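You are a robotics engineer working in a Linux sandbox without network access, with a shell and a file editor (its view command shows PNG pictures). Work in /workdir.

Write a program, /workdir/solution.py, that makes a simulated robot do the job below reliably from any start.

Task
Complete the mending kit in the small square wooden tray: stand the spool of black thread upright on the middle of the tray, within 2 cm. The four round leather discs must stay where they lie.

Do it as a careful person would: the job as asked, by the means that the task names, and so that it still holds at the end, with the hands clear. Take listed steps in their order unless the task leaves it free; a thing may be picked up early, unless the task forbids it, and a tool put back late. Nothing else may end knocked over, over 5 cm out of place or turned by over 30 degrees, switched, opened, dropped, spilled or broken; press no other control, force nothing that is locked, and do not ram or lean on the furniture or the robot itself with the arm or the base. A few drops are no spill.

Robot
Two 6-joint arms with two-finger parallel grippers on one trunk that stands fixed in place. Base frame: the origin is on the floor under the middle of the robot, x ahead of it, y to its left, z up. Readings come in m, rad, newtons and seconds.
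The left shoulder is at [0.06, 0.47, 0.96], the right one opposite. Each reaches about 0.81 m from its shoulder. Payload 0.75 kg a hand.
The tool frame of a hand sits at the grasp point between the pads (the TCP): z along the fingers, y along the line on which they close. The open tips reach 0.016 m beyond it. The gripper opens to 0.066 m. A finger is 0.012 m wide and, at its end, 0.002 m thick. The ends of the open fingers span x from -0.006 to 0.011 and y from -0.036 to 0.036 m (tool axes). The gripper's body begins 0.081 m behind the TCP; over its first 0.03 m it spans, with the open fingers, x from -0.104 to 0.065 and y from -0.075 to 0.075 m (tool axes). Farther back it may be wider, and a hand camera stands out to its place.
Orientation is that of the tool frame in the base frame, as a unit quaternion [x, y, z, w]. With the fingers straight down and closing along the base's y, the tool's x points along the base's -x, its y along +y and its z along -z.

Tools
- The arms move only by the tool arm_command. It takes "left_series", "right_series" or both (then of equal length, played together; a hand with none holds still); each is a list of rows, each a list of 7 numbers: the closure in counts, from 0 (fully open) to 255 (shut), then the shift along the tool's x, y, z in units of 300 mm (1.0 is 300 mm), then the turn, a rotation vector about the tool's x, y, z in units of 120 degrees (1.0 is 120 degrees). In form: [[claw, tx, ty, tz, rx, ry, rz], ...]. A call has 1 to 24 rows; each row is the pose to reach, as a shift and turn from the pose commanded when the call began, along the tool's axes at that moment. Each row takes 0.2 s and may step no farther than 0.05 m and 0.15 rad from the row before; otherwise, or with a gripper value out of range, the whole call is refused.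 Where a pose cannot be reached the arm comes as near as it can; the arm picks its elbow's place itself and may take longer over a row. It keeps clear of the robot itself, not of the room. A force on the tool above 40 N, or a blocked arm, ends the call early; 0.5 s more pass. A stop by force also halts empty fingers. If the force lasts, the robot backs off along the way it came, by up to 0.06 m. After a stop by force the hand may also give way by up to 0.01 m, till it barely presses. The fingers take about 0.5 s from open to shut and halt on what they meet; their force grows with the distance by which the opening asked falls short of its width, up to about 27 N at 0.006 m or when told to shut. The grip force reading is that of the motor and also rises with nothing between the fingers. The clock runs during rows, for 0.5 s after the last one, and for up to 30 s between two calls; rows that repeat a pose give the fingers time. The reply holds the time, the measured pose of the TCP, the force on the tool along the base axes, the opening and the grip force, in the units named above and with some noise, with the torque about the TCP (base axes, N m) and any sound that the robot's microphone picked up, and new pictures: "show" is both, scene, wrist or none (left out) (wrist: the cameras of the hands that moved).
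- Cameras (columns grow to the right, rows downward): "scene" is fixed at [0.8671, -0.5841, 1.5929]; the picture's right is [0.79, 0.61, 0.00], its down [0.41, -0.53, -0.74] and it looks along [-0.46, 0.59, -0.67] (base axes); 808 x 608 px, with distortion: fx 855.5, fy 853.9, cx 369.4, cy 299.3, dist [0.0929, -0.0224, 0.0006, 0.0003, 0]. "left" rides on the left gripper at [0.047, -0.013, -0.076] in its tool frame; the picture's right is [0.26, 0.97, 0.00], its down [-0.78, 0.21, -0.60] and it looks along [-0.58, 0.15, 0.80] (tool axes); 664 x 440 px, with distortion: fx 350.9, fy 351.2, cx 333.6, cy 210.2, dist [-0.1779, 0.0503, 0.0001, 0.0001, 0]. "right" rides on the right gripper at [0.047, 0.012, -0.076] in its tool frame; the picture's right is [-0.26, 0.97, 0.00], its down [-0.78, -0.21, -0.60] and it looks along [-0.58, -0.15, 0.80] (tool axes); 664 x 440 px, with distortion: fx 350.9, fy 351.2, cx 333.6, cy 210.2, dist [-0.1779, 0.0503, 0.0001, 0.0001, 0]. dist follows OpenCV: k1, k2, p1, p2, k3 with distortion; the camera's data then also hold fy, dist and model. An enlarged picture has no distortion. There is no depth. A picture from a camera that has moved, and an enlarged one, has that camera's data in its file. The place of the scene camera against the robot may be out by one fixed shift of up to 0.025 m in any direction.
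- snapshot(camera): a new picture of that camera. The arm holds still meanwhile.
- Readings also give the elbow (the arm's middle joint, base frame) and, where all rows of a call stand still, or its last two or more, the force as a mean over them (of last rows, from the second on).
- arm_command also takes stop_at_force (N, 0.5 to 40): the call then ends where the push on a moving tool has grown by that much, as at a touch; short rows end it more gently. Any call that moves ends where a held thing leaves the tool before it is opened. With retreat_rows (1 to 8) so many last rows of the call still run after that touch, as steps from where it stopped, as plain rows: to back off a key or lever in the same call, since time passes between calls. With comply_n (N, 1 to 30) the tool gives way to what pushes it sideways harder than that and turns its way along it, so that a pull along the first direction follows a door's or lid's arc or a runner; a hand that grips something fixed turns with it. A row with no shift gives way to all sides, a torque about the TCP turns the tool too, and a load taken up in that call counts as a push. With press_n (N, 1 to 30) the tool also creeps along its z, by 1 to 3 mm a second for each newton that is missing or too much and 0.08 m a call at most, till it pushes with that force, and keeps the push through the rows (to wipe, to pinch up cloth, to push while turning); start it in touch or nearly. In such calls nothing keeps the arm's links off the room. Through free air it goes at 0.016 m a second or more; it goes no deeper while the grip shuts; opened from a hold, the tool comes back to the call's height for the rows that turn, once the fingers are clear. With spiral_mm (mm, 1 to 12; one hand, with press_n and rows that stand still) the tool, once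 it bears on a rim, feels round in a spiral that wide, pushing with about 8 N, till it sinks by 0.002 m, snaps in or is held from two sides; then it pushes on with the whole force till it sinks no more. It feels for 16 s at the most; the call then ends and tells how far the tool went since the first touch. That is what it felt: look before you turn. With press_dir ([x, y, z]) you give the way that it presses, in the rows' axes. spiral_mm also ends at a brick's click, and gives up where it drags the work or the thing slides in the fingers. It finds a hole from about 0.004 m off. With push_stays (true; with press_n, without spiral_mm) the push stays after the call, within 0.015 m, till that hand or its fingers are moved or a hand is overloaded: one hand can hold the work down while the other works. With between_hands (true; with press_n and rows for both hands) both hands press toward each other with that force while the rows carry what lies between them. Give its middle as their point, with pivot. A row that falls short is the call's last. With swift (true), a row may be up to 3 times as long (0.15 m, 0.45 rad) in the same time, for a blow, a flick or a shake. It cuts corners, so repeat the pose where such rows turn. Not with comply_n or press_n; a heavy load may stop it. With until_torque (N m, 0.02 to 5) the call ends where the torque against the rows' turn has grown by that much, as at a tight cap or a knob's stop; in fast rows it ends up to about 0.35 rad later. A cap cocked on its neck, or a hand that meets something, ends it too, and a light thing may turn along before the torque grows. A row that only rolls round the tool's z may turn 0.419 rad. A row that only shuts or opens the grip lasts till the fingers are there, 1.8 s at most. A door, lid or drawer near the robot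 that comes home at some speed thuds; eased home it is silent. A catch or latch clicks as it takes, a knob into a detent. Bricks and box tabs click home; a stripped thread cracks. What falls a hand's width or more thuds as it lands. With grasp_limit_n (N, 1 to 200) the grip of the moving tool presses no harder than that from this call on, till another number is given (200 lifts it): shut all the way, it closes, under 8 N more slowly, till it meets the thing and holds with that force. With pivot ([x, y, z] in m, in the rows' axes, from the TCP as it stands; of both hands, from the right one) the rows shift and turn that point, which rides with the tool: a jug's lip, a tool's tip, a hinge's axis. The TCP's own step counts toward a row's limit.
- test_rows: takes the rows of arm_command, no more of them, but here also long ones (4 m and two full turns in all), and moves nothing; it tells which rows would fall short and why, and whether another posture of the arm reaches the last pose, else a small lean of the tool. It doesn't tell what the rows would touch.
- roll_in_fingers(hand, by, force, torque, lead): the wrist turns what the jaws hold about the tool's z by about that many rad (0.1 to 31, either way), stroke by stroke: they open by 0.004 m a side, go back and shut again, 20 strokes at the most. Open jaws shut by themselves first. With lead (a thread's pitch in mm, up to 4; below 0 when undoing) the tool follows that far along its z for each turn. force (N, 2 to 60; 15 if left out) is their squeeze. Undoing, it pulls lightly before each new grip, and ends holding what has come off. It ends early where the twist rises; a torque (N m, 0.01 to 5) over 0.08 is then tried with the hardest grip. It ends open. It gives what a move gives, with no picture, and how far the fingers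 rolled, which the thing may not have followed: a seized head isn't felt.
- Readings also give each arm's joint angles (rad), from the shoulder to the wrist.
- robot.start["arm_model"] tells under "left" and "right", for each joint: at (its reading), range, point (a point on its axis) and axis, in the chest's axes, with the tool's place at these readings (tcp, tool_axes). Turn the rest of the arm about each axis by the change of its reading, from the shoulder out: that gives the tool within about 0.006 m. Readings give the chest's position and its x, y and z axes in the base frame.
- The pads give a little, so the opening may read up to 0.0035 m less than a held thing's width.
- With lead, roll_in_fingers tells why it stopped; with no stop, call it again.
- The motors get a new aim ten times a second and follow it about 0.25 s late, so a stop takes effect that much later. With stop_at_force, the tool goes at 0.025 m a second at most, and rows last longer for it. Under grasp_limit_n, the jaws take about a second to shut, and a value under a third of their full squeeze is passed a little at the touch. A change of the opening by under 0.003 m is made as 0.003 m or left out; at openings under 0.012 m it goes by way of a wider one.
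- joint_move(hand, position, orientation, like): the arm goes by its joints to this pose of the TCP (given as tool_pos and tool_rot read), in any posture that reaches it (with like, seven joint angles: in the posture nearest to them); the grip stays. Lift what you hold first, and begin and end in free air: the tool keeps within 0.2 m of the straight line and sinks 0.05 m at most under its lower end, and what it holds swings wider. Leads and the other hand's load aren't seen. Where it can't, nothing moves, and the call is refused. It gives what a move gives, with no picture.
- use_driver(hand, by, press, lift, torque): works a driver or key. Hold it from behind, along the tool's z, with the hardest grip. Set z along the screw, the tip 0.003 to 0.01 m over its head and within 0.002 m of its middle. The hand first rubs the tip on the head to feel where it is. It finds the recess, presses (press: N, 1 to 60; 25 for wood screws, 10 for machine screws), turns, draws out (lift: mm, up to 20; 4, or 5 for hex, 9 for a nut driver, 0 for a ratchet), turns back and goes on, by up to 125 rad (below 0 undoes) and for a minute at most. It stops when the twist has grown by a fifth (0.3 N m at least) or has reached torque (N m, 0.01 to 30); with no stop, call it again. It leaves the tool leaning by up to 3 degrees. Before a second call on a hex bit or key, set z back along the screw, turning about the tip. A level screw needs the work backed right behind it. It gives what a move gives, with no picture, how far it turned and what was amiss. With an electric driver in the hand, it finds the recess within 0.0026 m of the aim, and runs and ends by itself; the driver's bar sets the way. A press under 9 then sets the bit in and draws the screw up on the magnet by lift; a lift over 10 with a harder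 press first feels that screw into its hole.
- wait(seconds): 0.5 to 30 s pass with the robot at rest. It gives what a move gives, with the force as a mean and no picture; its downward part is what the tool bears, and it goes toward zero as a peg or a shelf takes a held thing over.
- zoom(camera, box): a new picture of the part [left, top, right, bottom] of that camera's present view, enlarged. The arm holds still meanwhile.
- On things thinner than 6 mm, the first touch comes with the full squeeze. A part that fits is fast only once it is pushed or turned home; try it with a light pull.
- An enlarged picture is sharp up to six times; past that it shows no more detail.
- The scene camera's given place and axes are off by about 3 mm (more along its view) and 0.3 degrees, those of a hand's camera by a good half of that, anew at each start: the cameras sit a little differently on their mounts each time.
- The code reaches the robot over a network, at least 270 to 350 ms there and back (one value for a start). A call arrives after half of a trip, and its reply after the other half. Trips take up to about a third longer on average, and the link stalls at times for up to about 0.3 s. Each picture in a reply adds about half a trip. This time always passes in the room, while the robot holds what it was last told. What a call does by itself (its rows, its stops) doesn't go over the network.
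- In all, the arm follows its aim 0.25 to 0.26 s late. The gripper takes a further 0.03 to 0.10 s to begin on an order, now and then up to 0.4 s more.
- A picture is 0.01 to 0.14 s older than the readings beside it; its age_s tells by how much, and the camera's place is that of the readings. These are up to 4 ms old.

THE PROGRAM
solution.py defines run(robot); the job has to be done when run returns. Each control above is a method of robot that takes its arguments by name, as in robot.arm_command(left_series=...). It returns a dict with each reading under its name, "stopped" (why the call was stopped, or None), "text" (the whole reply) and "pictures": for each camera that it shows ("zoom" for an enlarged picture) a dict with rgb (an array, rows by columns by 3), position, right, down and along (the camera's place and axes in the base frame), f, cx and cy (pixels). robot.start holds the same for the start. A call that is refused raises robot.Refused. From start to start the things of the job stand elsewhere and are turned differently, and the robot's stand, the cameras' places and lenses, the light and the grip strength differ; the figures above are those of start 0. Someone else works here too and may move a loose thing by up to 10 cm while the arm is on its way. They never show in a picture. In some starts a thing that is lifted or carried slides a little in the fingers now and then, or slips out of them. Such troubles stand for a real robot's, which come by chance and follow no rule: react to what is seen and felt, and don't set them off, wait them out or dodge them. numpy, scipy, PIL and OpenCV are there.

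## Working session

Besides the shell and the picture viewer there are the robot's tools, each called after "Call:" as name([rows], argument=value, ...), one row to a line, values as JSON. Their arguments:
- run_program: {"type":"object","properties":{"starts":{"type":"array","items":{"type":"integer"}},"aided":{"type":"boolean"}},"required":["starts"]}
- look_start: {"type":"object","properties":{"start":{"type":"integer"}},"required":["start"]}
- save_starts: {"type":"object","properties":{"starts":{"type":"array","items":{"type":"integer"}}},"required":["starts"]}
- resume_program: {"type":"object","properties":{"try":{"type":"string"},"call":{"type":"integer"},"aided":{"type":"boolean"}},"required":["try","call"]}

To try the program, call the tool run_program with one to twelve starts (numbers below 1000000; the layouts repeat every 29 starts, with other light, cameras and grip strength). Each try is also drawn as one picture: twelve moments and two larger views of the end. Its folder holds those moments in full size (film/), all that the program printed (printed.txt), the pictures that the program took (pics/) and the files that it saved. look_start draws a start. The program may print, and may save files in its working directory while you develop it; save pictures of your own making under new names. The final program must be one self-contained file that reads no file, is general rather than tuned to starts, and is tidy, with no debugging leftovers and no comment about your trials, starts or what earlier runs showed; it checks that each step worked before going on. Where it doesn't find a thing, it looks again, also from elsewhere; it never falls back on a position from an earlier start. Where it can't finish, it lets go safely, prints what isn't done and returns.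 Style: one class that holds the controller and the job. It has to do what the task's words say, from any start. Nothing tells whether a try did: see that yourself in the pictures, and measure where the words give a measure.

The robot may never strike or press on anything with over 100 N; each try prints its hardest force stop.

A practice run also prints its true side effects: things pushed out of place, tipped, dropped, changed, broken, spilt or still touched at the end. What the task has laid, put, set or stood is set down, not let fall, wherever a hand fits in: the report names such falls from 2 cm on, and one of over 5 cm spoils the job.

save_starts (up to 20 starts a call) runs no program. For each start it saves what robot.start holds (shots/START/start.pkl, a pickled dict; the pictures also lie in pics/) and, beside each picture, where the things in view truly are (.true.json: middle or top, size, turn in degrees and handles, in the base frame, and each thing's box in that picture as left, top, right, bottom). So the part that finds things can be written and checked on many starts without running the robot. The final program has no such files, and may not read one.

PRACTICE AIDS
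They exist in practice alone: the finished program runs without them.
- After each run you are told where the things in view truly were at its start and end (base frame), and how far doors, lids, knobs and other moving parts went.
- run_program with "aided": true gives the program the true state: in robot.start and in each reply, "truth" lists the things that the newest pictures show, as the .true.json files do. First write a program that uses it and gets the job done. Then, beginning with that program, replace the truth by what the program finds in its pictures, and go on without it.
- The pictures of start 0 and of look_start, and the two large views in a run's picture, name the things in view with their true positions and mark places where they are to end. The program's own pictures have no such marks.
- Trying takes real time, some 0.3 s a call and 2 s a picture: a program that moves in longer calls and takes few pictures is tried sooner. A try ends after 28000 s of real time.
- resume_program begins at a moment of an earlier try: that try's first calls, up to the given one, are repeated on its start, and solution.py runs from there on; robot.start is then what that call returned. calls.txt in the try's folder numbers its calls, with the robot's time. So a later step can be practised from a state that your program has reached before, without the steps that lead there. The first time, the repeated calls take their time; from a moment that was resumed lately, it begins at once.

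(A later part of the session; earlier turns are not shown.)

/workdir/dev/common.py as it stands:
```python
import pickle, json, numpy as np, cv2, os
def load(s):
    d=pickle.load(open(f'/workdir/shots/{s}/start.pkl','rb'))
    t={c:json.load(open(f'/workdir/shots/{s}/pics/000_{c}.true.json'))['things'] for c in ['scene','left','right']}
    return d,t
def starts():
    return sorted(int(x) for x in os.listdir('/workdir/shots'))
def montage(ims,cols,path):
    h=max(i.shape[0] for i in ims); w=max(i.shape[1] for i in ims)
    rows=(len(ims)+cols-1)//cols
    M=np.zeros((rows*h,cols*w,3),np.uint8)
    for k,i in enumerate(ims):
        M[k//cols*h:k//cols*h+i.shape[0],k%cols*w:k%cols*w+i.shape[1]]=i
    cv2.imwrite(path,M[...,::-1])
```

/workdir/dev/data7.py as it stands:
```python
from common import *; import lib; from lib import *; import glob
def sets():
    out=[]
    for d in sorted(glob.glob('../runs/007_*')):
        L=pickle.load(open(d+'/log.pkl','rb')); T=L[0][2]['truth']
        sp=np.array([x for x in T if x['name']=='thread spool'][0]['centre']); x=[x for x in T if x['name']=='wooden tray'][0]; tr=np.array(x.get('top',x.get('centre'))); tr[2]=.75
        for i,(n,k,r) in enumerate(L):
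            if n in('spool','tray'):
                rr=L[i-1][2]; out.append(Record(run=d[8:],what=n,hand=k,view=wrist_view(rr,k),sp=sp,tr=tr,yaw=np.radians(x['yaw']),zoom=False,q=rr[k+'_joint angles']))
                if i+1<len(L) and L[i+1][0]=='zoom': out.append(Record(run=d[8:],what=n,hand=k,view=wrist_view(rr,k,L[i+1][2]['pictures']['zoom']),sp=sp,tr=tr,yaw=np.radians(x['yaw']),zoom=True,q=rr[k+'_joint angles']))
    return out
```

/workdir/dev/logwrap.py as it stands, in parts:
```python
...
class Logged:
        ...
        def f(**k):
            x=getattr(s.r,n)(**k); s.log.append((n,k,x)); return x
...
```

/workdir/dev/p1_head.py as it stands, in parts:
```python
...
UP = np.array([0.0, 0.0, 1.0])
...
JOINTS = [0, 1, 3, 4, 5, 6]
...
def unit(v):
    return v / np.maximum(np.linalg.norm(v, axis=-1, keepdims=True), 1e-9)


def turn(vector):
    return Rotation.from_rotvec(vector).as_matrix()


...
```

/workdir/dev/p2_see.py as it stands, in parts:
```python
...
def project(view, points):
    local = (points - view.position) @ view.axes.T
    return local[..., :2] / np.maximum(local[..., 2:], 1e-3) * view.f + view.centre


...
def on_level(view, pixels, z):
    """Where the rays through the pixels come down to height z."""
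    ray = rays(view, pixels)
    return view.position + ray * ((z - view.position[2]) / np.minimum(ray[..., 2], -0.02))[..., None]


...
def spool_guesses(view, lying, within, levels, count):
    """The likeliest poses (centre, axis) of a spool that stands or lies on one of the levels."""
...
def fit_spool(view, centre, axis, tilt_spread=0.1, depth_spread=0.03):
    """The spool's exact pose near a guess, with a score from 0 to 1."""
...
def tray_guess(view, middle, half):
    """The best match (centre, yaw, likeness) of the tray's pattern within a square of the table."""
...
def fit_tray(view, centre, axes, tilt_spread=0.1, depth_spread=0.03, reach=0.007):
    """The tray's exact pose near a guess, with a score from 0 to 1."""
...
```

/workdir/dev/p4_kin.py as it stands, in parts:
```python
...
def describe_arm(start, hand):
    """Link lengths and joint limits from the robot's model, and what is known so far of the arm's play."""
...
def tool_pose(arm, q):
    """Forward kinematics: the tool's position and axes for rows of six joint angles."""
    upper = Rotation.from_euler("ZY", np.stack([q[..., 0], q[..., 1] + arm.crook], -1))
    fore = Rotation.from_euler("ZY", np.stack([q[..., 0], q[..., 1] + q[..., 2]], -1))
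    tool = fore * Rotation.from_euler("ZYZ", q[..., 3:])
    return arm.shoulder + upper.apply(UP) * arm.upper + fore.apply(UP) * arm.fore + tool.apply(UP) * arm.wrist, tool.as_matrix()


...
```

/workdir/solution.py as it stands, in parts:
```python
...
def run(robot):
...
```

```bash
cd /workdir/dev; cat ../solution.py | tail -70; cat cal.py; cat clut.py; cat clear.py; ls ../runs; nproc; python -c "
from common import *
d,t=load(0)
print(d.keys())
for x in t['scene']: print(x)
"
```

```text
            lag = np.where(way > 0, np.minimum(arm.lag[0], lag), np.where(way < 0, np.maximum(arm.lag[1], lag), lag))
            aim = np.minimum(here - lag, arm.high + 0.0)
            (p0, p1), (r0, r1) = tool_pose(arm, np.array([aims[-1], aim]))
            parts = int(max(np.linalg.norm(p1 - p0) / 0.045, np.linalg.norm(turn_vector(r0.T @ r1)) / 0.135)) + 1
            aims += list(np.linspace(aims[-1], aim, parts + 1)[1:])
        aims.append(aims[-1])
        for first in range(0, len(aims) - 1, 24):
            positions, axes = tool_pose(arm, np.array(aims[first:first + 25]))
            rows = np.column_stack([np.full(len(axes) - 1, arm.claw), (positions[1:] - positions[0]) @ axes[0] / 0.3,
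                                    turn_vector(axes[0].T @ axes[1:]) / np.radians(120)])
            self.state = self.robot.arm_command(**{arm.hand + "_series": rows.tolist()},
                                                show=show if first + 25 >= len(aims) else "none")
            arm.aim = aims[first + len(rows)]
            if self.state["stopped"]:
                print('STOPPED', self.state["stopped"])
        now = self.joints(arm)
        lag = now - arm.aim
        print('   way',way.astype(int),'moved',((now-start)*1000).round().astype(int),'lag',(lag*1000).round().astype(int),'err',((now-path[-1])*1000).round().astype(int))
        for side, sign in enumerate((1, -1)):
            went = (way == sign) & ((now - start) * sign > 0.003)
            arm.lag[side] += np.where(went, 0.7 * (lag - arm.lag[side]), 0)
            stuck = (way == sign) & ~went & ((path[-1] - now) * sign > 0.002)
            arm.lag[side] += np.where(stuck, lag - arm.lag[side] - sign * 0.002, 0)

    def move(self, arm, position, axes, step=0.012, show="none", swing=False):
        start = self.joints(arm)
        goal = joint_angles(arm, position, arm.skew.T @ axes)
        (p0, p1), (r0, r1) = tool_pose(arm, np.array([start, goal]))
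        spin = turn_vector(r1 @ r0.T)
        count = int(max(np.linalg.norm(p1 - p0) / step, np.linalg.norm(spin) / (4 * step), np.abs(goal - start).max() / (8 * step))) + 2
        share = np.linspace(0, 1, count + 1)[1:, None]
        share = 0.5 * share + 0.25 * (1 - np.cos(np.pi * share))
        path = start + share * (goal - start) if swing else joint_angles(arm, p0 + share * (p1 - p0), turn(share * spin) @ r0)
        self.follow(arm, path, show)
        p, r = self.pose(arm)
        print('move err', ((p - position) * 1000).round(1), np.degrees(turn_vector(r @ axes.T)).round(1), 'F', self.state[arm.hand + '_force'], self.state['clock'])
import pickle
np.set_printoptions(precision=4,suppress=True,linewidth=200)
class Logged:
    def __init__(s,r): s.r=r; s.start=r.start; s.Refused=r.Refused; s.log=[('start',{},r.start)]
    def __getattr__(s,n):
        def f(**k):
            x=getattr(s.r,n)(**k); s.log.append((n,k,x)); return x
        return f
    def save(s): pickle.dump(s.log,open('log.pkl','wb'))
def run(robot):
    R=Logged(robot); c=Ctl(R)
    T=robot.start['truth']
    sp=np.array([x for x in T if x['name']=='thread spool'][0]['centre']); tr=np.array([x.get('top',x.get('centre')) for x in T if x['name']=='wooden tray'][0]); tr[2]=.75
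    try:
        for a in c.arms:
            p,ax=c.pose(a); yaw=-np.sign(a.shoulder[1])*.1
            c.jump(a,a.shoulder*[1,1,0]+heading(yaw)*.3+UP*1.08,leaning(yaw,0.))
        def zoom(a,P,size):
            pic=c.state['pictures'][a.hand]; v=np.array([pic['right'],pic['down'],pic['along']])@(P-pic['position'])
            u=cv2.projectPoints(v[None],np.zeros(3),np.zeros(3),np.array([[pic['f'],0,pic['cx']],[0,pic['fy'],pic['cy']],[0,0,1]]),pic['dist'])[0].ravel()
            h=max(size*pic['f']/v[2],40); u=np.clip(u,[1.5*h,h],[664-1.5*h,440-h])
            R.zoom(camera=a.hand,box=[int(u[0]-1.5*h),int(u[1]-h),int(u[0]+1.5*h),int(u[1]+h)])
        for what,X,poses in [('spool',sp,[(.2,.2,0,-.04),(.2,.2,0,.04),(.14,.16,15,0),(.1,.12,30,0)]),('tray',tr,[(.18,.22,0,0),(.12,.14,20,0),(.08,.1,35,0),(.08,.1,35,-35),(.08,.1,35,35),(.02,.07,40,-20)])]:
            a=min(c.arms,key=lambda a:np.linalg.norm(a.shoulder-X)); d=X-a.shoulder; az=np.arctan2(d[1],d[0])
            for k,(back,up,lean,side) in enumerate(poses):
                yaw=az+(np.radians(side) if abs(side)>1 else 0)
                p=X-heading(yaw)*back+UP*up+heading(az+np.pi/2)*(side if abs(side)<1 else 0); O=leaning(yaw,np.radians(lean))
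                if joint_room(a,p,O)<0: print('skip'); continue
                print(what,k); c.move(a,p,O,step=.025,show='wrist',swing=k==0); R.log.append((what,a.hand,{}))
                if k in(0,2): zoom(a,X,.06 if what=='spool' else .07)
            p,O=c.pose(a); c.move(a,p*[1,1,0]-heading(az)*.05+UP*1.0,leaning(az,.2),step=.03)
            if what=='spool' and np.linalg.norm(a.shoulder-tr)>np.min([np.linalg.norm(b.shoulder-tr) for b in c.arms]):
                yaw=-np.sign(a.shoulder[1])*.1; c.move(a,a.shoulder*[1,1,0]+heading(yaw)*.3+UP*1.08,leaning(yaw,0.),step=.04,swing=True)
    finally: R.save()
from data7 import *
S=sets()
for s in S:
    v=s.view
    if s.what=='tray': c,A,l=tray_guess(v,s.tr,.06); s.fit=fit_tray(v,c,A)
    else:
        G=spool_guesses(v,False,lambda P:np.linalg.norm(P[:,:2]-s.sp[:2],axis=1)<.05,[.735,.75,.765],3); s.fit=max([fit_spool(v,c,a) for c,a in G],key=lambda f:f.score)
def ev(what):
    r=[]
    for s in S:
        if s.what!=what or not s.zoom: continue
        f=fit_tray(s.view,s.fit.origin,s.fit.axes,reach=.002) if what=='tray' else fit_spool(s.view,s.fit.origin,s.fit.axis)
        r.append(np.nanmean(f.agreement))
    return np.mean(r)
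for what,names in [('tray',['DISC_EDGE','DISC_RADIUS','DISC_OFFSET','TRAY_CORNER','TRAY_RIM','TRAY_FLOOR']),('spool',['THREAD_RADIUS','FLANGE_THICK','FLANGE_RADIUS'])]:
    best=ev(what); print(what,best)
    for st in [.0006,.0003,.00015]:
        for n in names:
            for sg in(1,-1):
                while True:
                    old=getattr(lib,n); setattr(lib,n,old+sg*st*(3 if n=='TRAY_CORNER' else 1)); e=ev(what)
                    if e>best+.001: best=e
                    else: setattr(lib,n,old); break
    print(best,{n:round(getattr(lib,n),5) for n in names})
ims=[]
for what in('tray','spool'):
  for s in [s for s in S if s.what==what and s.zoom][1:8:2]:
    f=fit_tray(s.view,s.fit.origin,s.fit.axes,reach=.002) if what=='tray' else fit_spool(s.view,s.fit.origin,s.fit.axis)
    ims.append(draw(s.view,f,tray_outline if what=='tray' else spool_outline,6))
montage(ims,4,'m.png')
from common import *
REF={'wool needle':[.533,.088],'banded yarn skein':[.507,-.075],'yarn skein':[.574,.005],'stem glass':[.65,-.15],'pincushion':[.65,-.15],'part-used yarn skein':[.536,-.152],'yarn tangle':[.6,-.122],'yarn end':[.445,-.18],'clear lid':[.659,-.266]}
def layout(s):
    T=[]
    for k in starts():
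        if k%29==s%29:
            d,t=load(k); T+=t['scene']+t['left']+t['right']
    P={x['name']:x['centre'][:2] for x in T if 'centre' in x}
    n=[k for k in P if k in REF]
    sp=np.array(P['thread spool']); tr=np.array([x.get('top',x.get('centre')) for x in T if x['name']=='wooden tray'][0][:2])
    if len(n)<2: return None,None,sp,tr,P
    A=np.array([REF[k] for k in n]);B=np.array([P[k] for k in n])
    a=(A-A.mean(0))@[1,1j]; b=(B-B.mean(0))@[1,1j]; ang=np.angle((b*a.conj()).sum())
    ang=np.radians(np.round(np.degrees(ang)/45)*45)
    R=np.array([[np.cos(ang),-np.sin(ang)],[np.sin(ang),np.cos(ang)]])
    return R,B.mean(0)-R@A.mean(0),sp,tr,P
if __name__=='__main__':
  for s in range(29):
    R,t,sp,tr,P=layout(s)
    if R is None: print(s,None,list(P)); continue
    print(s,round(np.degrees(np.arctan2(R[1,0],R[0,0]))),(R@[.65,-.15]+t).round(3),'spool in ref',(R.T@(sp-t)).round(3),'tray',(R.T@(tr-t)).round(3))
from clut import *
from kin import *
from explib import ori,SH
def hand_points(w):
    P=[]
    for sg in(-1,1):
        for z in np.linspace(.016,-.08,17):
            lo=np.interp(-z,[-.016,.058,.08],[-.001,-.023,-.025]); hi=np.interp(-z,[-.016,.04,.055,.08],[.011,.022,.033,.03]); t=np.interp(-z,[-.016,.045],[.003,.022])
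            for x in np.linspace(lo,hi,4):
                for u in(0,t): P.append([x,sg*(w/2+u),z])
    for x in np.linspace(-.035,.034,5):
        for y in np.linspace(-.075,.075,16):
            for z in(-.081,-.105): P.append([x,y,z])
    for x in(.037,.05,.065):
        for y in(-.025,-.012,0,.012,.025):
            for z in(-.072,-.082,-.095): P.append([x if x<.06 or z==-.082 else .058,y,z])
    return np.array(P)
def seg(P,a,b):
    a=np.array(a);b=np.array(b); t=np.clip((P-a)@(b-a)/((b-a)@(b-a)),0,1); return np.linalg.norm(P-a-t[:,None]*(b-a),axis=1)
def dist(P):
    r=np.hypot(P[:,0]-.65,P[:,1]+.15)
    g=np.hypot(np.maximum(r-.031,0),np.maximum(P[:,2]-.84,0))
    pins=np.min([seg(P,[.638,-.15,.828],[.61,-.15,.856]),seg(P,[.642,-.158,.83],[.63,-.172,.86]),seg(P,[.65,-.16,.83],[.651,-.171,.863])],0)
    sk=np.min([seg(P,[.47,-.064,.775],[.548,-.087,.775])-.026,seg(P,[.538,-.008,.772],[.602,.013,.772])-.024,seg(P,[.51,-.15,.77],[.565,-.155,.77])-.022],0)
    return g,pins,sk
if __name__=='__main__':
  for s in range(29):
    R,t,sp,tr,_=layout(s)
    h=min(SH,key=lambda h:np.linalg.norm(sp-SH[h][:2])); d=sp-SH[h][:2]; az=np.arctan2(d[1],d[0])
    res=[]
    for dy in range(-60,61,10):
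        for lean in range(10,61,2):
            O=ori(az+np.radians(dy),np.radians(lean)); p=np.r_[sp,.796]-O@[.004,0,.003]
            if np.linalg.norm(p-.2*O[:,2]-SH[h])>.598: continue
            P=hand_points(.044)@O.T+p; P[:,:2]=(P[:,:2]-t)@R
            g,pi,sk=[v.min()*1000 for v in dist(P)]
            res.append((min(g,pi,sk*1.5),dy,lean,round(g),round(pi),round(sk))); break
    print(s,h,'radial',[r[2:] for r in res if r[1]==0],'best',max(res)[1:])
003_start0
004_start0
005_start0
006_start0
007_start1
007_start12
007_start14
007_start19
007_start25
007_start7
2
dict_keys(['stopped', 'text', 'clock', 'left_tool_pos', 'left_tool_rot', 'left_force', 'left_moment', 'left_grip_width', 'left_grasp_force', 'left_joint angles', 'left_elbow', 'right_tool_pos', 'right_tool_rot', 'right_force', 'right_moment', 'right_grip_width', 'right_grasp_force', 'right_joint angles', 'right_elbow', 'chest position', 'chest axes', 'pictures', 'arm_model'])
{'name': 'thread spool', 'centre': [0.605, -0.057, 0.778], 'size': [0.02, 0.02, 0.056], 'yaw': 150.0, 'tilt': 0, 'foot_top_z': [0.75, 0.806], 'box': [465, 474, 487, 517]}
{'name': 'wooden tray', 'top': [0.422, 0.036, 0.754], 'size': [0.092, 0.092], 'yaw': -137.0}
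{'name': 'leather disc', 'centre': [0.424, 0.074, 0.756], 'size': [0.036, 0.036, 0.004], 'yaw': -137.0, 'tilt': 0, 'foot_top_z': [0.754, 0.758], 'box': [400, 361, 427, 382]}
{'name': 'leather disc', 'centre': [0.384, 0.037, 0.756], 'size': [0.036, 0.036, 0.004], 'yaw': -137.0, 'tilt': 0, 'foot_top_z': [0.754, 0.758], 'box': [361, 364, 387, 384]}
{'name': 'wooden tray', 'centre': [0.422, 0.036, 0.756], 'size': [0.105, 0.105, 0.012], 'yaw': -137.0, 'tilt': 0, 'foot_top_z': [0.75, 0.762], 'box': [355, 355, 440, 421]}
{'name': 'leather disc', 'centre': [0.46, 0.035, 0.756], 'size': [0.036, 0.036, 0.004], 'yaw': -137.0, 'tilt': 0, 'foot_top_z': [0.754, 0.758], 'box': [405, 390, 433, 412]}
{'name': 'leather disc', 'centre': [0.421, -0.002, 0.756], 'size': [0.036, 0.036, 0.004], 'yaw': -137.0, 'tilt': 0, 'foot_top_z': [0.754, 0.758], 'box': [364, 393, 392, 414]}
{'name': 'wool needle', 'centre': [0.533, 0.088, 0.751], 'size': [0.072, 0.005, 0.003], 'yaw': 113.0, 'tilt': 0, 'foot_top_z': [0.75, 0.753], 'box': [483, 385, 493, 426]}
{'name': 'banded yarn skein', 'centre': [0.507, -0.075, 0.774], 'corners': [[0.567, -0.077, 0.772], [0.455, -0.044, 0.777], [0.448, -0.074, 0.775], [0.564, -0.107, 0.773]], 'top_z': 0.801, 'box': [358, 420, 440, 513]}
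{'name': 'yarn skein', 'centre': [0.574, 0.005, 0.77], 'corners': [[0.612, 0.038, 0.776], [0.513, -0.002, 0.764], [0.524, -0.03, 0.764], [0.624, -0.007, 0.775]], 'top_z': 0.795, 'box': [427, 425, 529, 484]}
```

View /workdir/start0/pics/000_scene.png

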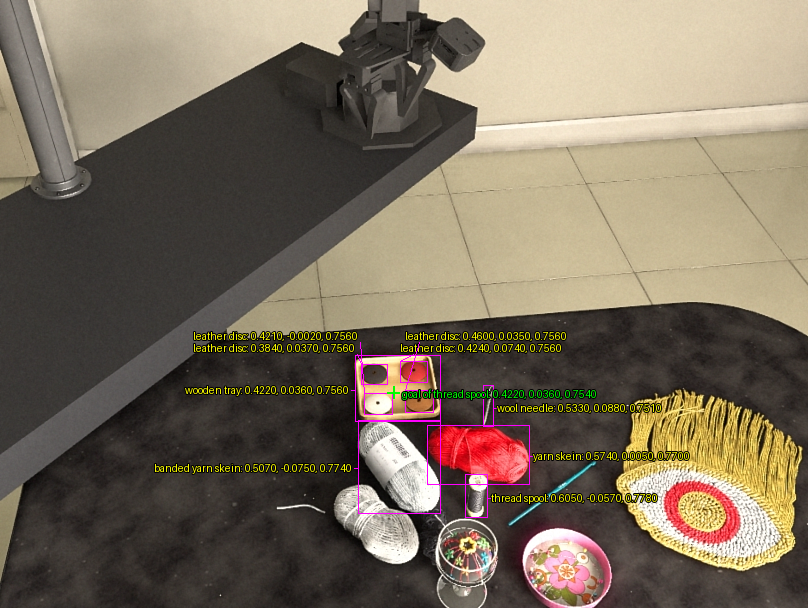

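```bash
cd /workdir/dev; sed -i 's/SPOOL_HALF, FLANGE_RADIUS, FLANGE_THICK, THREAD_RADIUS = .*/SPOOL_HALF, FLANGE_RADIUS, FLANGE_THICK, THREAD_RADIUS = 0.028, 0.0107, 0.0059, 0.0086/' p1_head.py
cat > t_E.py <<'E'
from data7 import *
S=sets()
for s in S:
    v=s.view
    if s.what=='tray': c,A,l=tray_guess(v,s.tr,.06); f=fit_tray(v,c,A); f=fit_tray(v,f.origin,f.axes,reach=.002); X=s.tr; n=f.axes[:,2]
    else:
        G=spool_guesses(v,False,lambda P:np.linalg.norm(P[:,:2]-s.sp[:2],axis=1)<.05,[.735,.75,.765],3); f=max([fit_spool(v,c,a) for c,a in G],key=lambda f:f.score); f=fit_spool(v,f.origin,f.axis); X=s.sp; n=f.axis
    s.fit=f; s.X=X
    rt=np.linalg.norm(X-v.position); rf=np.linalg.norm(f.origin-v.position)
    print(s.run.ljust(12),s.hand[0],s.what[:2],'Z' if s.zoom else ' ','%.2f'%f.score,'err',((f.origin-X)*1000).round(1),'range %.3f %+.1f'%(rt,(rf-rt)*1000),'tilt',np.degrees(np.cross(n,UP))[:2].round(1),'sd',np.degrees(np.sqrt(np.diag(f.covariance))[3:5]).round(1))
pickle.dump(S,open('S7.pkl','wb'))
E
python t_E.py
```

```text
007_start1   l sp   0.75 err [ 13.3  -5.1 -17.7] range 0.373 +22.6 tilt [-3.2 -3.4] sd [3.5 3.6]
007_start1   l sp Z 0.69 err [ 14.2  -5.1 -19.1] range 0.373 +24.2 tilt [-3.6 -4. ] sd [4.  3.6]
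007_start1   l sp   0.76 err [  4.2  -5.7 -18.1] range 0.371 +18.0 tilt [-4.  -2.5] sd [2.6 4.2]
007_start1   l sp   0.77 err [  8.2  -5.  -16.1] range 0.299 +18.2 tilt [-4.5 -3.2] sd [3.3 4.6]
007_start1   l sp Z 0.75 err [  8.8  -5.  -16.4] range 0.299 +18.8 tilt [-4.6 -3.6] sd [3.6 4.6]
007_start1   l sp   0.68 err [  5.2  -5.3 -11.5] range 0.243 +12.8 tilt [-4.8 -3.4] sd [3.5 4.8]
007_start1   r tr   0.75 err [-7.5  2.9  5.5] range 0.374 -7.8 tilt [ 0.5 -0.5] sd [0.7 0.6]
007_start1   r tr Z 0.66 err [-6.2  3.4  4.1] range 0.374 -5.8 tilt [ 0.6 -1.2] sd [0.2 0.2]
007_start1   r tr   0.74 err [-5.   1.4  2.4] range 0.273 -4.5 tilt [ 1.  -0.2] sd [0.4 0.3]
007_start1   r tr   0.72 err [-3.8  1.3  0.8] range 0.211 -2.8 tilt [1.3 0.3] sd [0.3 0.2]
007_start1   r tr Z 0.69 err [-3.5  1.3  0.7] range 0.211 -2.5 tilt [1.4 0. ] sd [0.2 0.2]
007_start1   r tr   0.78 err [-2.3  3.4  1. ] range 0.211 -3.0 tilt [ 1.  -0.1] sd [0.3 0.2]
007_start1   r tr   0.69 err [-2.1 -1.1 -0.8] range 0.210 -1.1 tilt [0.9 1. ] sd [0.3 0.2]
007_start1   r tr   0.69 err [-2.9  1.   1. ] range 0.143 -2.8 tilt [1.1 0.2] sd [0.2 0.2]
007_start12  r sp   0.71 err [ -2.5   2.3 -18.1] range 0.370 +13.2 tilt [ 0.2 -4.3] sd [4.4 1.2]
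007_start12  r sp Z 0.65 err [  0.9   5.6 -24.6] range 0.370 +21.2 tilt [ 2.  -6.9] sd [6.9 2. ]
007_start12  r sp   0.78 err [  1.2  -3.4 -23.7] range 0.374 +17.9 tilt [ 0.5 -5.3] sd [5.3 1.6]
007_start12  r sp   0.76 err [  2.5  -2.5 -20.2] range 0.298 +15.7 tilt [ 0.9 -5.2] sd [5.2 1.4]
007_start12  r sp Z 0.67 err [  4.7  -0.8 -22. ] range 0.298 +18.8 tilt [ 1.8 -7.5] sd [7.5 1.9]
007_start12  r sp   0.64 err [  7.6  -4.5 -18.6] range 0.240 +16.5 tilt [ 2.  -7.2] sd [7.1 2.2]
007_start12  r tr   0.73 err [ -9.2 -14.2  -7. ] range 0.376 -4.0 tilt [ 1.7 -4.5] sd [0.6 0.6]
007_start12  r tr Z 0.76 err [ -8.7 -12.5  -8.5] range 0.376 -1.9 tilt [ 1.4 -3.9] sd [0.2 0.2]
007_start12  r tr   0.72 err [ -0.4 -14.1  -8.6] range 0.272 -0.5 tilt [ 2.  -3.6] sd [0.4 0.4]
007_start12  r tr   0.75 err [  5.3 -14.4  -8.7] range 0.210 +1.5 tilt [ 2.  -2.6] sd [0.3 0.3]
007_start12  r tr Z 0.72 err [  5.8 -13.6  -9.2] range 0.210 +2.5 tilt [ 1.9 -2.7] sd [0.2 0.1]
007_start12  r tr   0.65 err [ 11.6 -21.   -4. ] range 0.211 +10.1 tilt [ 2.4 -1.1] sd [0.3 0.3]
007_start12  r tr   0.80 err [-1.6  0.8  0.3] range 0.211 +0.2 tilt [-0.4 -2.6] sd [0.3 0.3]
007_start12  r tr   0.72 err [ 14.9 -17.   -3.5] range 0.143 +9.4 tilt [ 2.3 -0.9] sd [0.2 0.2]
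007_start14  r sp   0.71 err [  7.8  -4.1 -20.4] range 0.372 +18.0 tilt [-0.9 -6.2] sd [6.2 1.6]
007_start14  r sp Z 0.62 err [  9.5  -2.3 -22.9] range 0.371 +21.5 tilt [ 0.2 -7.8] sd [7.8 0.4]
007_start14  r sp   0.77 err [  4.7 -14.7 -27.4] range 0.374 +20.8 tilt [-1.1 -4.6] sd [4.7 1.8]
007_start14  r sp   0.70 err [  6.2  -5.9 -23. ] range 0.301 +19.1 tilt [-0.8 -8.8] sd [8.8 1.4]
007_start14  r sp Z 0.66 err [  5.6  -5.8 -21.9] range 0.301 +18.0 tilt [-1.  -8.8] sd [8.8 1. ]
007_start14  r sp   0.67 err [ 12.8  -4.4 -22.4] range 0.242 +22.4 tilt [-2.9 -5.9] sd [6. 3.]
007_start14  r tr   0.83 err [ -4.2 -19.7  -6.6] range 0.374 -4.8 tilt [ 0.2 -4. ] sd [0.6 0.6]
007_start14  r tr Z 0.71 err [ -3.7 -18.6  -7.6] range 0.374 -3.3 tilt [-0.2 -4.5] sd [0.2 0.2]
007_start14  r tr   0.80 err [  0.8 -17.7  -8. ] range 0.274 -2.2 tilt [-0.4 -4.8] sd [0.4 0.3]
007_start14  r tr   0.75 err [  5.5 -17.2  -8.4] range 0.212 -0.2 tilt [-0.7 -5.2] sd [0.3 0.3]
007_start14  r tr Z 0.68 err [  5.6 -17.   -8.6] range 0.212 +0.1 tilt [-0.9 -5.3] sd [0.2 0.2]
007_start14  r tr   0.69 err [ 10.  -26.1  -6.1] range 0.212 +9.3 tilt [-1.1 -2.4] sd [0.3 0.2]
007_start14  r tr   0.83 err [0.6 1.  6.1] range 0.210 -2.9 tilt [-2.1 -5.5] sd [0.2 0.2]
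007_start14  r tr   0.65 err [ 13.6 -18.2  -3.4] range 0.144 +7.7 tilt [-1.6 -2.4] sd [0.2 0.2]
007_start19  r sp   0.78 err [ -3.2   7.4 -14.4] range 0.371 +11.9 tilt [-1.  -5.8] sd [5.8 1.6]
007_start19  r sp Z 0.71 err [ -0.8   9.9 -18.6] range 0.371 +17.3 tilt [-0.3 -7.3] sd [7.3 0.5]
007_start19  r sp   0.81 err [ -0.9   1.8 -25.6] range 0.374 +19.0 tilt [-1.1 -7.8] sd [7.7 1.9]
007_start19  r sp   0.76 err [  0.7   0.1 -17.3] range 0.300 +13.2 tilt [-0.9 -7.2] sd [7.3 1.4]
007_start19  r sp Z 0.69 err [  1.3   0.7 -18.1] range 0.300 +14.4 tilt [-0.6 -8. ] sd [8.  0.7]
007_start19  r sp   0.67 err [  4.1  -6.1 -14.4] range 0.240 +10.8 tilt [-0.6 -7.7] sd [7.7 1. ]
007_start19  l tr   0.78 err [-12.3  18.9  -7.5] range 0.374 -6.6 tilt [-0.6 -4.4] sd [0.6 0.6]
007_start19  l tr Z 0.65 err [-10.7  18.2 -10.1] range 0.374 -3.5 tilt [-1.2 -4.5] sd [0.2 0.2]
007_start19  l tr   0.73 err [ -2.6  18.1 -11. ] range 0.270 -1.5 tilt [-1.1 -4.1] sd [0.4 0.3]
007_start19  l tr   0.67 err [  3.5  18.9 -11. ] range 0.211 +0.7 tilt [-1.4 -3.6] sd [0.3 0.3]
007_start19  l tr Z 0.45 err [  2.3  19.6 -11.3] range 0.211 -0.2 tilt [-0.7 -2.4] sd [0.2 0.2]
007_start19  l tr   0.68 err [-3.8  0.2  1.4] range 0.210 -1.7 tilt [ 1.3 -3.6] sd [0.3 0.3]
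007_start19  l tr   0.75 err [ 8.9 27.2 -4.3] range 0.211 +9.5 tilt [-2.  -2.1] sd [0.3 0.2]
007_start19  l tr   0.38 err [1.8 6.2 3.4] range 0.143 -5.4 tilt [-3.3 -5.1] sd [0.4 0.4]
007_start25  r sp   0.90 err [ 15.   16.7 -19.4] range 0.371 +28.9 tilt [ 3.9 -2.2] sd [2.3 4.1]
007_start25  r sp Z 0.83 err [ 13.5  15.6 -17.2] range 0.371 +26.0 tilt [ 4.1 -2.1] sd [2.1 4.1]
007_start25  r sp   0.86 err [ 23.2  15.8 -16.1] range 0.374 +29.7 tilt [ 2.6 -2.9] sd [3.  2.9]
007_start25  r sp   0.91 err [ 17.1  11.3 -12.9] range 0.299 +23.2 tilt [ 4.1 -2.5] sd [2.6 4.2]
007_start25  r sp Z 0.83 err [ 15.7  11.  -10.9] range 0.299 +20.8 tilt [ 3.9 -2.3] sd [2.3 4. ]
007_start25  r sp   0.81 err [13.3  8.5 -6.4] range 0.240 +15.9 tilt [ 4.7 -2.1] sd [2.2 4.8]
007_start25  l tr   0.72 err [ -8.6 -13.5  10.1] range 0.374 -5.5 tilt [1.  0.5] sd [0.6 0.6]
007_start25  l tr Z 0.68 err [ -7.6 -14.3   8.8] range 0.374 -3.7 tilt [1. 0.] sd [0.2 0.2]
007_start25  l tr   0.71 err [-5.3 -8.8  7.3] range 0.273 -3.2 tilt [0.6 1. ] sd [0.4 0.4]
007_start25  l tr   0.72 err [-2.6 -5.5  6.4] range 0.210 -2.6 tilt [0.3 1.8] sd [0.2 0.3]
007_start25  l tr Z 0.67 err [-2.5 -5.5  6.4] range 0.210 -2.4 tilt [0.3 1.8] sd [0.2 0.2]
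007_start25  l tr   0.77 err [ 1.7 -1.4  2.4] range 0.210 -0.2 tilt [0.3 2.6] sd [0.3 0.2]
007_start25  l tr   0.61 err [-8.4 -9.3  0.9] range 0.211 -5.8 tilt [0.1 0.1] sd [0.3 0.3]
007_start25  l tr   0.27 err [ 17.1 -22.2  -3.5] range 0.143 +23.7 tilt [-0.5  2.9] sd [0.4 0.4]
007_start7   l sp   0.83 err [ -3.7   6.2 -24.8] range 0.374 +15.0 tilt [ 1.7 -7.8] sd [7.8 2.2]
007_start7   l sp Z 0.78 err [ -2.3   5.9 -26.7] range 0.374 +17.4 tilt [ 1.4 -9.1] sd [9.1 1.4]
007_start7   l sp   0.84 err [  2.9  -6.  -14.3] range 0.370 +14.8 tilt [ 1.8 -7.4] sd [7.4 2.1]
007_start7   l sp   0.84 err [  1.9   3.6 -18.1] range 0.300 +13.2 tilt [ 1.9 -8.5] sd [8.5 2.2]
007_start7   l sp Z 0.81 err [  2.2   3.7 -18.1] range 0.300 +13.4 tilt [ 1.5 -8.8] sd [8.8 1.6]
007_start7   l sp   0.80 err [  5.4  10.9 -15.3] range 0.242 +10.2 tilt [ 1.9 -9.5] sd [9.5 2.1]
007_start7   r tr   0.72 err [12.4  0.9  2.3] range 0.374 +3.8 tilt [2.7 4.3] sd [0.6 0.7]
007_start7   r tr Z 0.71 err [11.8  1.   3.8] range 0.373 +2.4 tilt [3.  4.2] sd [0.2 0.2]
007_start7   r tr   0.69 err [-0.8  8.9  1.5] range 0.271 +3.4 tilt [2.4 4. ] sd [0.4 0.5]
007_start7   r tr   0.68 err [-8.4 13.2  0.6] range 0.211 +3.3 tilt [2.2 4.1] sd [0.3 0.3]
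007_start7   r tr Z 0.64 err [-8.6 13.2  0.6] range 0.211 +3.2 tilt [2. 4.] sd [0.2 0.2]
007_start7   r tr   0.63 err [-6.9 22.8  6. ] range 0.211 -3.9 tilt [0.5 3.3] sd [0.3 0.3]
007_start7   r tr   0.73 err [ -6.3  -2.2 -13.3] range 0.213 +6.4 tilt [3.5 3.7] sd [0.3 0.3]
007_start7   r tr   0.29 err [-15.7  28.6   3.8] range 0.142 -0.8 tilt [3.4 3.9] sd [0.7 0.5]
```

```bash
cd /workdir/dev; sed -i 's/SPOOL_HALF, FLANGE_RADIUS, FLANGE_THICK, THREAD_RADIUS = .*/SPOOL_HALF, FLANGE_RADIUS, FLANGE_THICK, THREAD_RADIUS = 0.028, 0.0101, 0.0056, 0.0081/' p1_head.py
python t_E.py > /tmp/E.txt
cat > t_J.py <<'E'
from data7 import *
from scipy.optimize import least_squares
S=pickle.load(open('S7.pkl','rb'))
for run in sorted({s.run for s in S}):
  st=pickle.load(open('../runs/'+run+'/log.pkl','rb'))[0][2]
  for h in('left','right'):
    D=[s for s in S if s.run==run and s.hand==h and s.fit.score>.55 and not s.zoom]
    if not D: continue
    arm=describe_arm(st,h)
    def res(x,raw=False):
        out=[]
        for s in D:
            q=np.array(s.q)[JOINTS]*arm.signs; p0,R0=tool_pose(arm,q); p1,R1=tool_pose(arm,q+x[:6])
            o=p1+R1@(turn(x[9:12])@(R0.T@(s.fit.origin-p0))+x[6:9]); n=R1@turn(x[9:12])@R0.T@s.fit.axes
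            e=o-s.X; t=np.cross(n[:,2],UP)[:2]
            if s.what=='tray':
                yw=(np.arctan2(n[1,0],n[0,0])-s.yaw+np.pi/4)%(np.pi/2)-np.pi/4
                out.append(np.r_[e*1000,np.degrees(t),np.degrees(yw)] if raw else np.r_[e/.002,t/.008,yw/.012])
            else:
                d=unit(s.X-s.view.position); r=e@d
                out.append(np.r_[(e-r*d)*1000,np.degrees(t),r*1000] if raw else np.r_[(e-r*d)/.002,t/.03,r/.01])
        return out if raw else np.concatenate(out+[x[:6]/.05,x[6:9]/.002,x[9:12]/.004])
    x=least_squares(res,np.zeros(12)).x
    print(run,h,'dq',np.degrees(x[:6]).round(1),'cam',(x[6:9]*1000).round(1),np.degrees(x[9:]).round(2))
    for s,r in zip(D,res(x,True)): print('    ',s.what[:2],r.round(1))
E
python t_J.py
```

```text
007_start1 left dq [ 0.6 -1.3  1.7 -1.7 -1.5 -1.5] cam [0.5 0.1 0.2] [ 0.01 -0.03 -0.01]
     sp [ 0.3  0.   0.3 -0.3 -0.9  4.4]
     sp [-0.1 -0.3  0.1 -0.4  0.  -0.7]
     sp [ 0.1  0.1  0.  -0.8 -0.6  1.8]
     sp [ 0.  -0.   0.  -0.9 -1.3  0.4]
007_start1 right dq [-0.2  0.2 -0.   0.3 -0.2  1.7] cam [-2.4 -0.1  0.9] [ 0.04 -0.21  0.01]
     tr [-1.3 -0.7  3.3  0.2 -0.4  0.1]
     tr [-0.4 -0.2  0.8  0.1 -0.5  0.1]
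     tr [ 0.1  0.3 -0.2  0.2 -0.1  0.1]
     tr [ 0.8  0.8 -1.  -0.1  0.   0.2]
     tr [ 1.1 -0.6 -1.4  0.   0.2 -0.5]
     tr [ 0.2  0.4 -0.6 -0.2  0.   0.3]
007_start12 right dq [ 1.1 -1.1  1.7 -1.5 -3.3  1.5] cam [2.1 2.2 1.4] [ 0.3  -0.32  0.01]
     sp [ 1.9  1.6  2.2 -0.9  1.2  1.1]
     sp [ 1.5  0.8  1.5 -0.3  0.7  3.4]
     sp [ 0.3  2.3  1.2 -0.6  0.7  4.2]
     sp [-0.   3.4  1.6  0.1 -1.6  8.8]
     tr [ 0.9 -4.6  0.6  0.5 -1.2  0.6]
     tr [ 0.4 -3.3 -0.7  0.4 -0.7  0.5]
     tr [ 0.4 -2.2 -0.2  0.  -0.2  0.4]
     tr [ 1.2 -0.1 -0.7  0.1 -0.1  0.6]
     tr [ 0.4  0.4 -1.9  0.  -0.2 -0.2]
     tr [ 0.3  1.5 -0.7 -0.  -0.3  0.4]
007_start14 right dq [ 1.6 -0.4  0.9 -2.9 -3.  -3.4] cam [1.7 0.9 0.2] [ 0.12 -0.13 -0.02]
     sp [ 0.9  1.4  1.4 -0.5 -0.3  5.3]
     sp [ 0.9  1.5  1.2 -0.4  1.2  6.2]
     sp [ 0.   2.1  0.9  0.6 -2.1  9.9]
     sp [-0.4  2.4  0.8  0.8 -3.   9.9]
     tr [ 0.2 -3.3  0.1  0.3  0.   0.2]
     tr [ 0.4 -2.3 -0.6  0.2 -0.2  0.1]
     tr [ 1.  -1.8 -0.4  0.2 -0.3  0.1]
     tr [ 1.5 -0.3 -0.5  0.  -0.1  0.2]
     tr [-0.2 -0.3 -0.5  0.1 -0.1 -0.1]
     tr [ 0.5  0.6 -0.6 -0.3 -0.1  0.2]
007_start19 left dq [-1.5 -0.8  1.5  2.1 -4.1 -0.5] cam [-0.  -1.5 -0.1] [-0.21 -0.16 -0.  ]
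     tr [ 0.9  2.   1.6  0.3 -0.4 -0.3]
     tr [ 0.3  0.8 -0.7  0.1 -0.4 -0.4]
     tr [ 0.3  0.6  0.2  0.1 -0.1 -0.2]
     tr [ 0.  -1.5 -1.3  0.  -0.  -0.2]
     tr [ 0.1 -1.7  1.  -0.1 -0.6 -0.5]
007_start19 right dq [ 1.5 -0.9  1.5 -3.6 -2.6  0. ] cam [0.6 0.1 0.2] [ 0.02 -0.04  0.  ]
     sp [-0.1  0.4  0.2  0.  -0.1 -1.6]
     sp [ 0.3 -0.2  0.2  0.1 -1.3  4.5]
     sp [ 0.1  0.   0.1  0.3 -1.2  1.4]
     sp [ 0.  -0.1 -0.   0.7 -2.   2.1]
007_start25 left dq [ 0.4  0.6 -0.4  0.4  1.3 -2.4] cam [-2.2  0.2  0.9] [ 0.01 -0.04 -0.02]
     tr [-0.7  0.4  2.8 -0.3 -0.2 -0. ]
     tr [-0.2 -0.1  0.5 -0.1 -0.2  0. ]
     tr [ 0.5  0.1 -0.1 -0.   0.1  0.1]
     tr [-0.1  0.1 -1.5  0.1  0.2  0.2]
     tr [ 0.  -0.1 -1.3  0.2  0.1 -0.2]
007_start25 right dq [-0.4 -2.   2.9  1.4 -1.1  3.1] cam [ 0.9 -0.1  0. ] [-0.02 -0.04  0.02]
     sp [-0.4  0.8  0.1  0.8 -0.4  6.1]
     sp [ 0.4 -0.4  0.3  0.4 -0.9  6.8]
     sp [-0.  -0.1 -0.1  0.9 -1.   3.5]
     sp [ 0.4 -0.1  0.4  0.9 -0.9 -1.8]
007_start7 left dq [-2.2 -1.2  1.9  5.1 -3.1  1.9] cam [ 0.5 -0.2  0.5] [-0.03 -0.03  0.01]
     sp [ 0.5  0.5  0.2 -0.1 -0.4  1.3]
     sp [ 0.  -1.   0.6 -0.2 -0.9  1.6]
     sp [-0.1  0.  -0.1 -0.4 -1.4  2.1]
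     sp [-0.1  0.3 -0.2 -0.7 -2.2  0.4]
007_start7 right dq [-1.9 -0.6  0.4  4.6  1.3 -0.2] cam [-0.8 -1.6  0.7] [-0.39 -0.22 -0.  ]
     tr [-1.7  0.4  0.5  0.4 -0.2 -0.3]
     tr [-0.4  0.3  0.6  0.5 -0.  -0.6]
     tr [ 0.4  0.2  0.2  0.7  0.6 -0.7]
     tr [-0.9  0.5 -0.4 -0.2  0.3 -0.4]
     tr [ 1.   0.2 -0.   0.3  0.3 -0.5]
```

```bash
cd /workdir/dev; cat > t_v.py <<'E'
from data7 import *
S=pickle.load(open('S7.pkl','rb'))
ims=[]
for run in ['007_start12','007_start14','007_start25']:
    D=[s for s in S if s.run==run and s.what=='spool' and not s.zoom]
    for s in D[:2]: ims.append((s.view.rgb*(.6+.4*s.view.usable[...,None])).astype(np.uint8))
montage(ims,2,'m.png')
E
python t_v.py
```

```text
(no output)
```

View /workdir/dev/m.png

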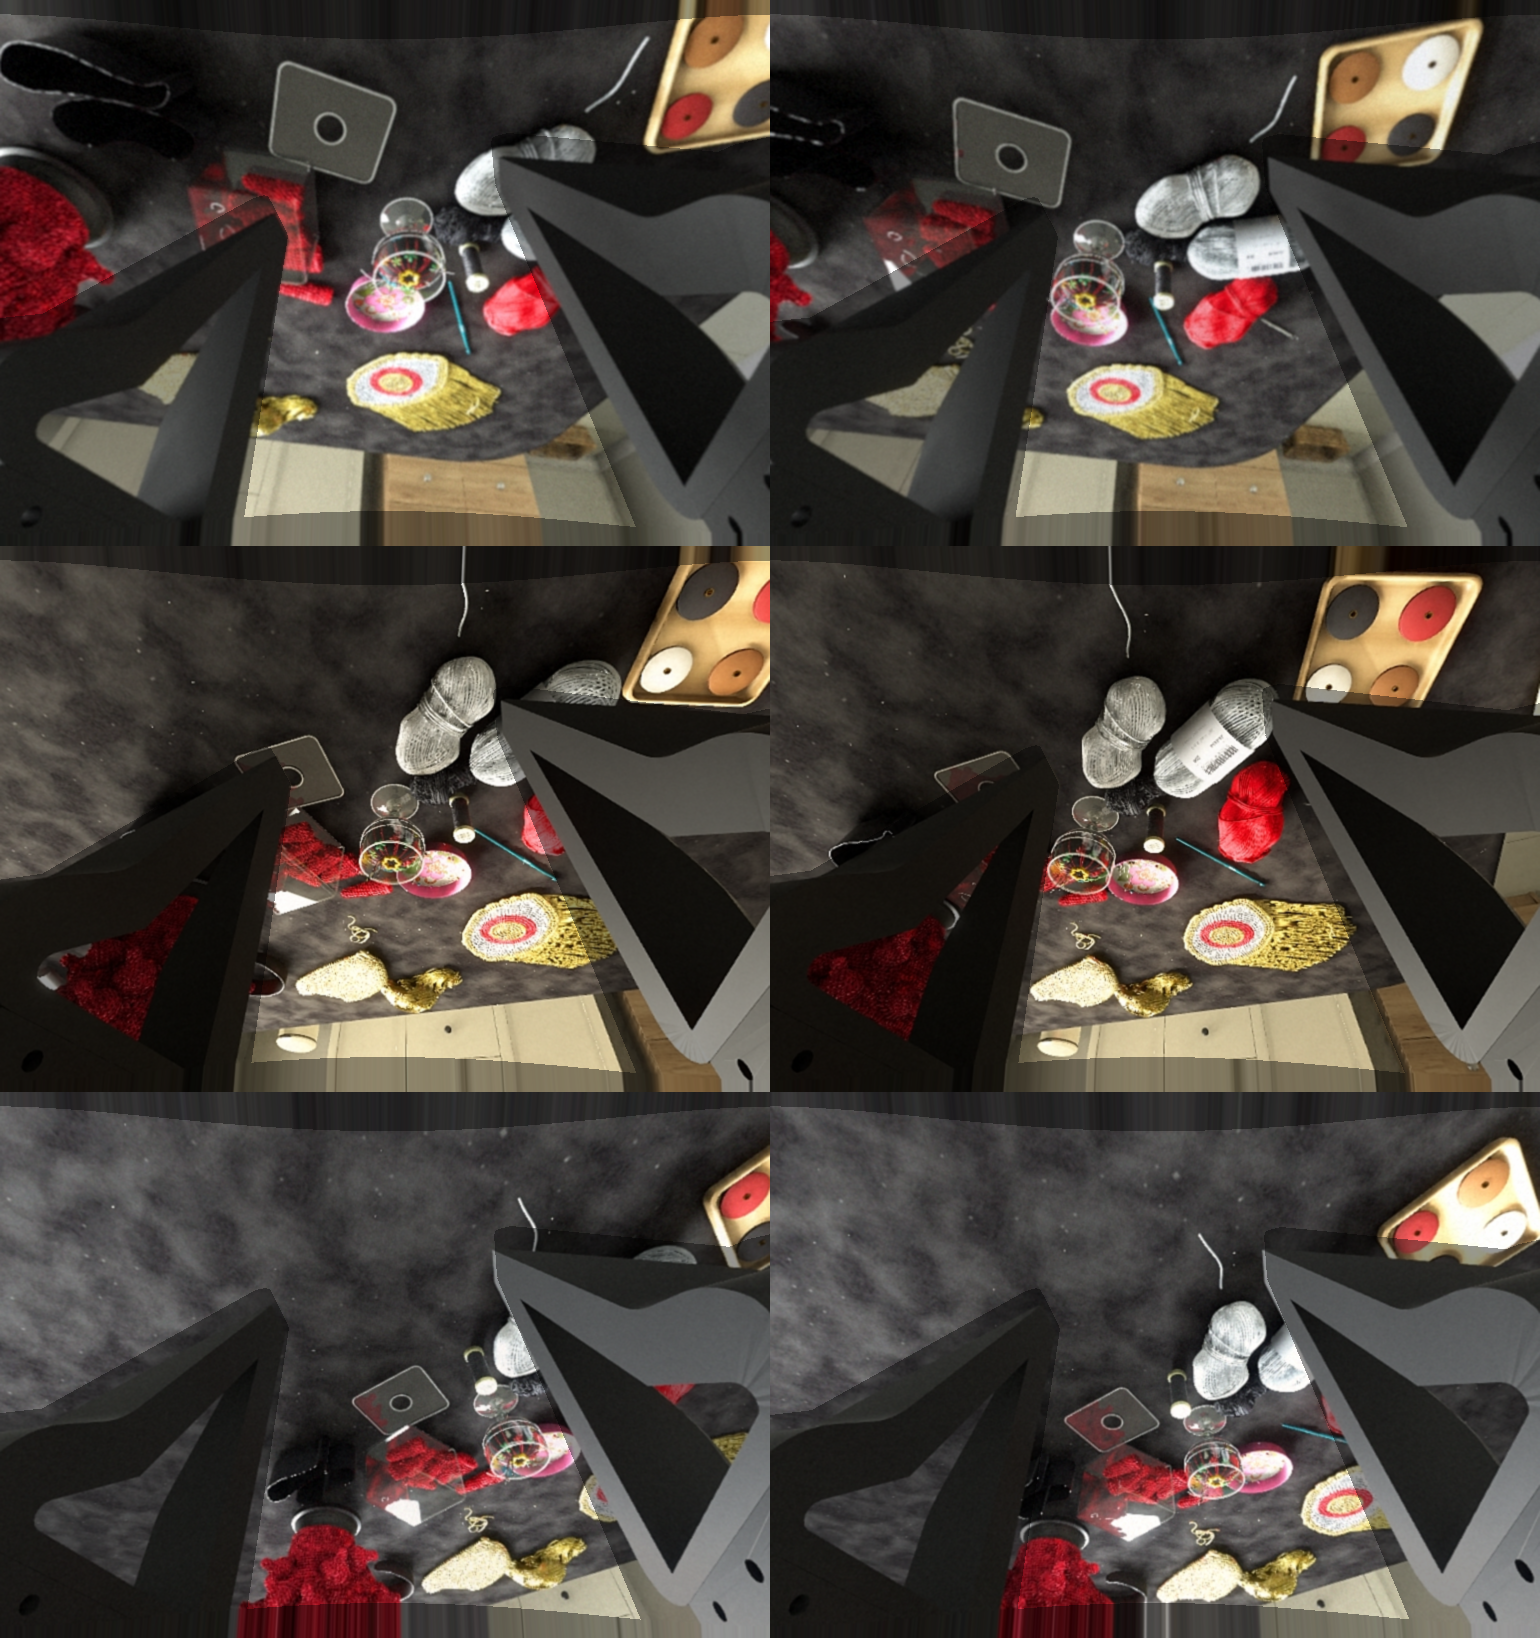

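```bash
cd /workdir/dev; cat > t_st.py <<'E'
from data7 import *
from scipy.optimize import least_squares
import time
S=pickle.load(open('S7.pkl','rb'))
def calibrate(D,arm):
    def res(x):
        out=[];P=[]
        for s in D:
            q=np.array(s.q)[JOINTS]*arm.signs; p0,R0=tool_pose(arm,q); p1,R1=tool_pose(arm,q+x[:6])
            o=p1+R1@(R0.T@(s.fit.origin-p0)); n=R1@R0.T@s.fit.axis
            e=o-np.r_[x[6:8],.778]; t=np.cross(n,UP)[:2]
            d=unit(s.X-s.view.position); r=e@d
            out.append(np.r_[(e-r*d)/.002,t/.03,r/.01])
        return np.concatenate(out+[x[:6]/.04])
    x=least_squares(res,np.r_[np.zeros(6),D[0].fit.origin[:2]]).x
    for s in D:
        q=np.array(s.q)[JOINTS]*arm.signs; p0,R0=tool_pose(arm,q); p1,R1=tool_pose(arm,q+x[:6]); M=R1@R0.T
        v=s.view; d=M@(s.fit.origin-v.position); v.position=p1+M@(v.position-p0); v.axes=v.axes@M.T
        v.position=s.X-d*(v.position[2]-.778)/-d[2]
def stereo(a,b):
    rows,cols=a.pale.shape
    pix=np.stack(np.meshgrid(np.arange(cols),np.arange(rows)),-1).astype(np.float32)
    corners=np.float32([[0,0],[cols,0],[cols,rows/2],[0,rows/2]])
    def prep(v):
        g=np.log(v.rgb+25); g=g-cv2.GaussianBlur(g,(0,0),4); return g
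    A,B=prep(a),prep(b)
    blur=lambda x:cv2.GaussianBlur(x,(0,0),2.5)
    aa=blur((A*A).sum(2)); levels=np.arange(.735,.92,.003); sc=[]
    for z in levels:
        H=cv2.getPerspectiveTransform(corners,project(b,on_level(a,corners,z)).astype(np.float32))
        W=cv2.warpPerspective(B,H,(cols,rows),flags=cv2.INTER_LINEAR|cv2.WARP_INVERSE_MAP); U=cv2.warpPerspective(b.usable,H,(cols,rows),flags=cv2.INTER_NEAREST|cv2.WARP_INVERSE_MAP)
        sc.append(2*blur((A*W).sum(2))/(aa+blur((W*W).sum(2))+.004)*U*a.usable)
    sc=np.array(sc); k=sc.argmax(0); best=sc.max(0)
    far=np.abs(np.arange(len(levels))[:,None,None]-k)>4
    second=(sc*far).max(0)
    ok=(best>.55)&(1-second>1.35*(1-best))
    return levels[k],ok,best
if __name__=='__main__':
  ims=[]
  for run in sorted({s.run for s in S}):
    st=pickle.load(open('../runs/'+run+'/log.pkl','rb'))[0][2]
    D=[s for s in S if s.run==run and s.what=='spool' and not s.zoom]
    calibrate(D[:2],describe_arm(st,D[0].hand))
    t=time.time(); z,ok,best=stereo(D[1].view,D[0].view); print(time.time()-t)
    c=cv2.applyColorMap(((z-.735)/.15*255).clip(0,255).astype(np.uint8),cv2.COLORMAP_TURBO)[...,::-1]*ok[...,None]
    ims.append(np.hstack([D[1].view.rgb.astype(np.uint8)[60:420,200:600],c[60:420,200:600]]))
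  montage(ims,2,'m.png')
E
python t_st.py
```

```text
1.4826421737670898
1.2068390846252441
1.3918626308441162
1.189375877380371
1.3998570442199707
1.358393669128418
```

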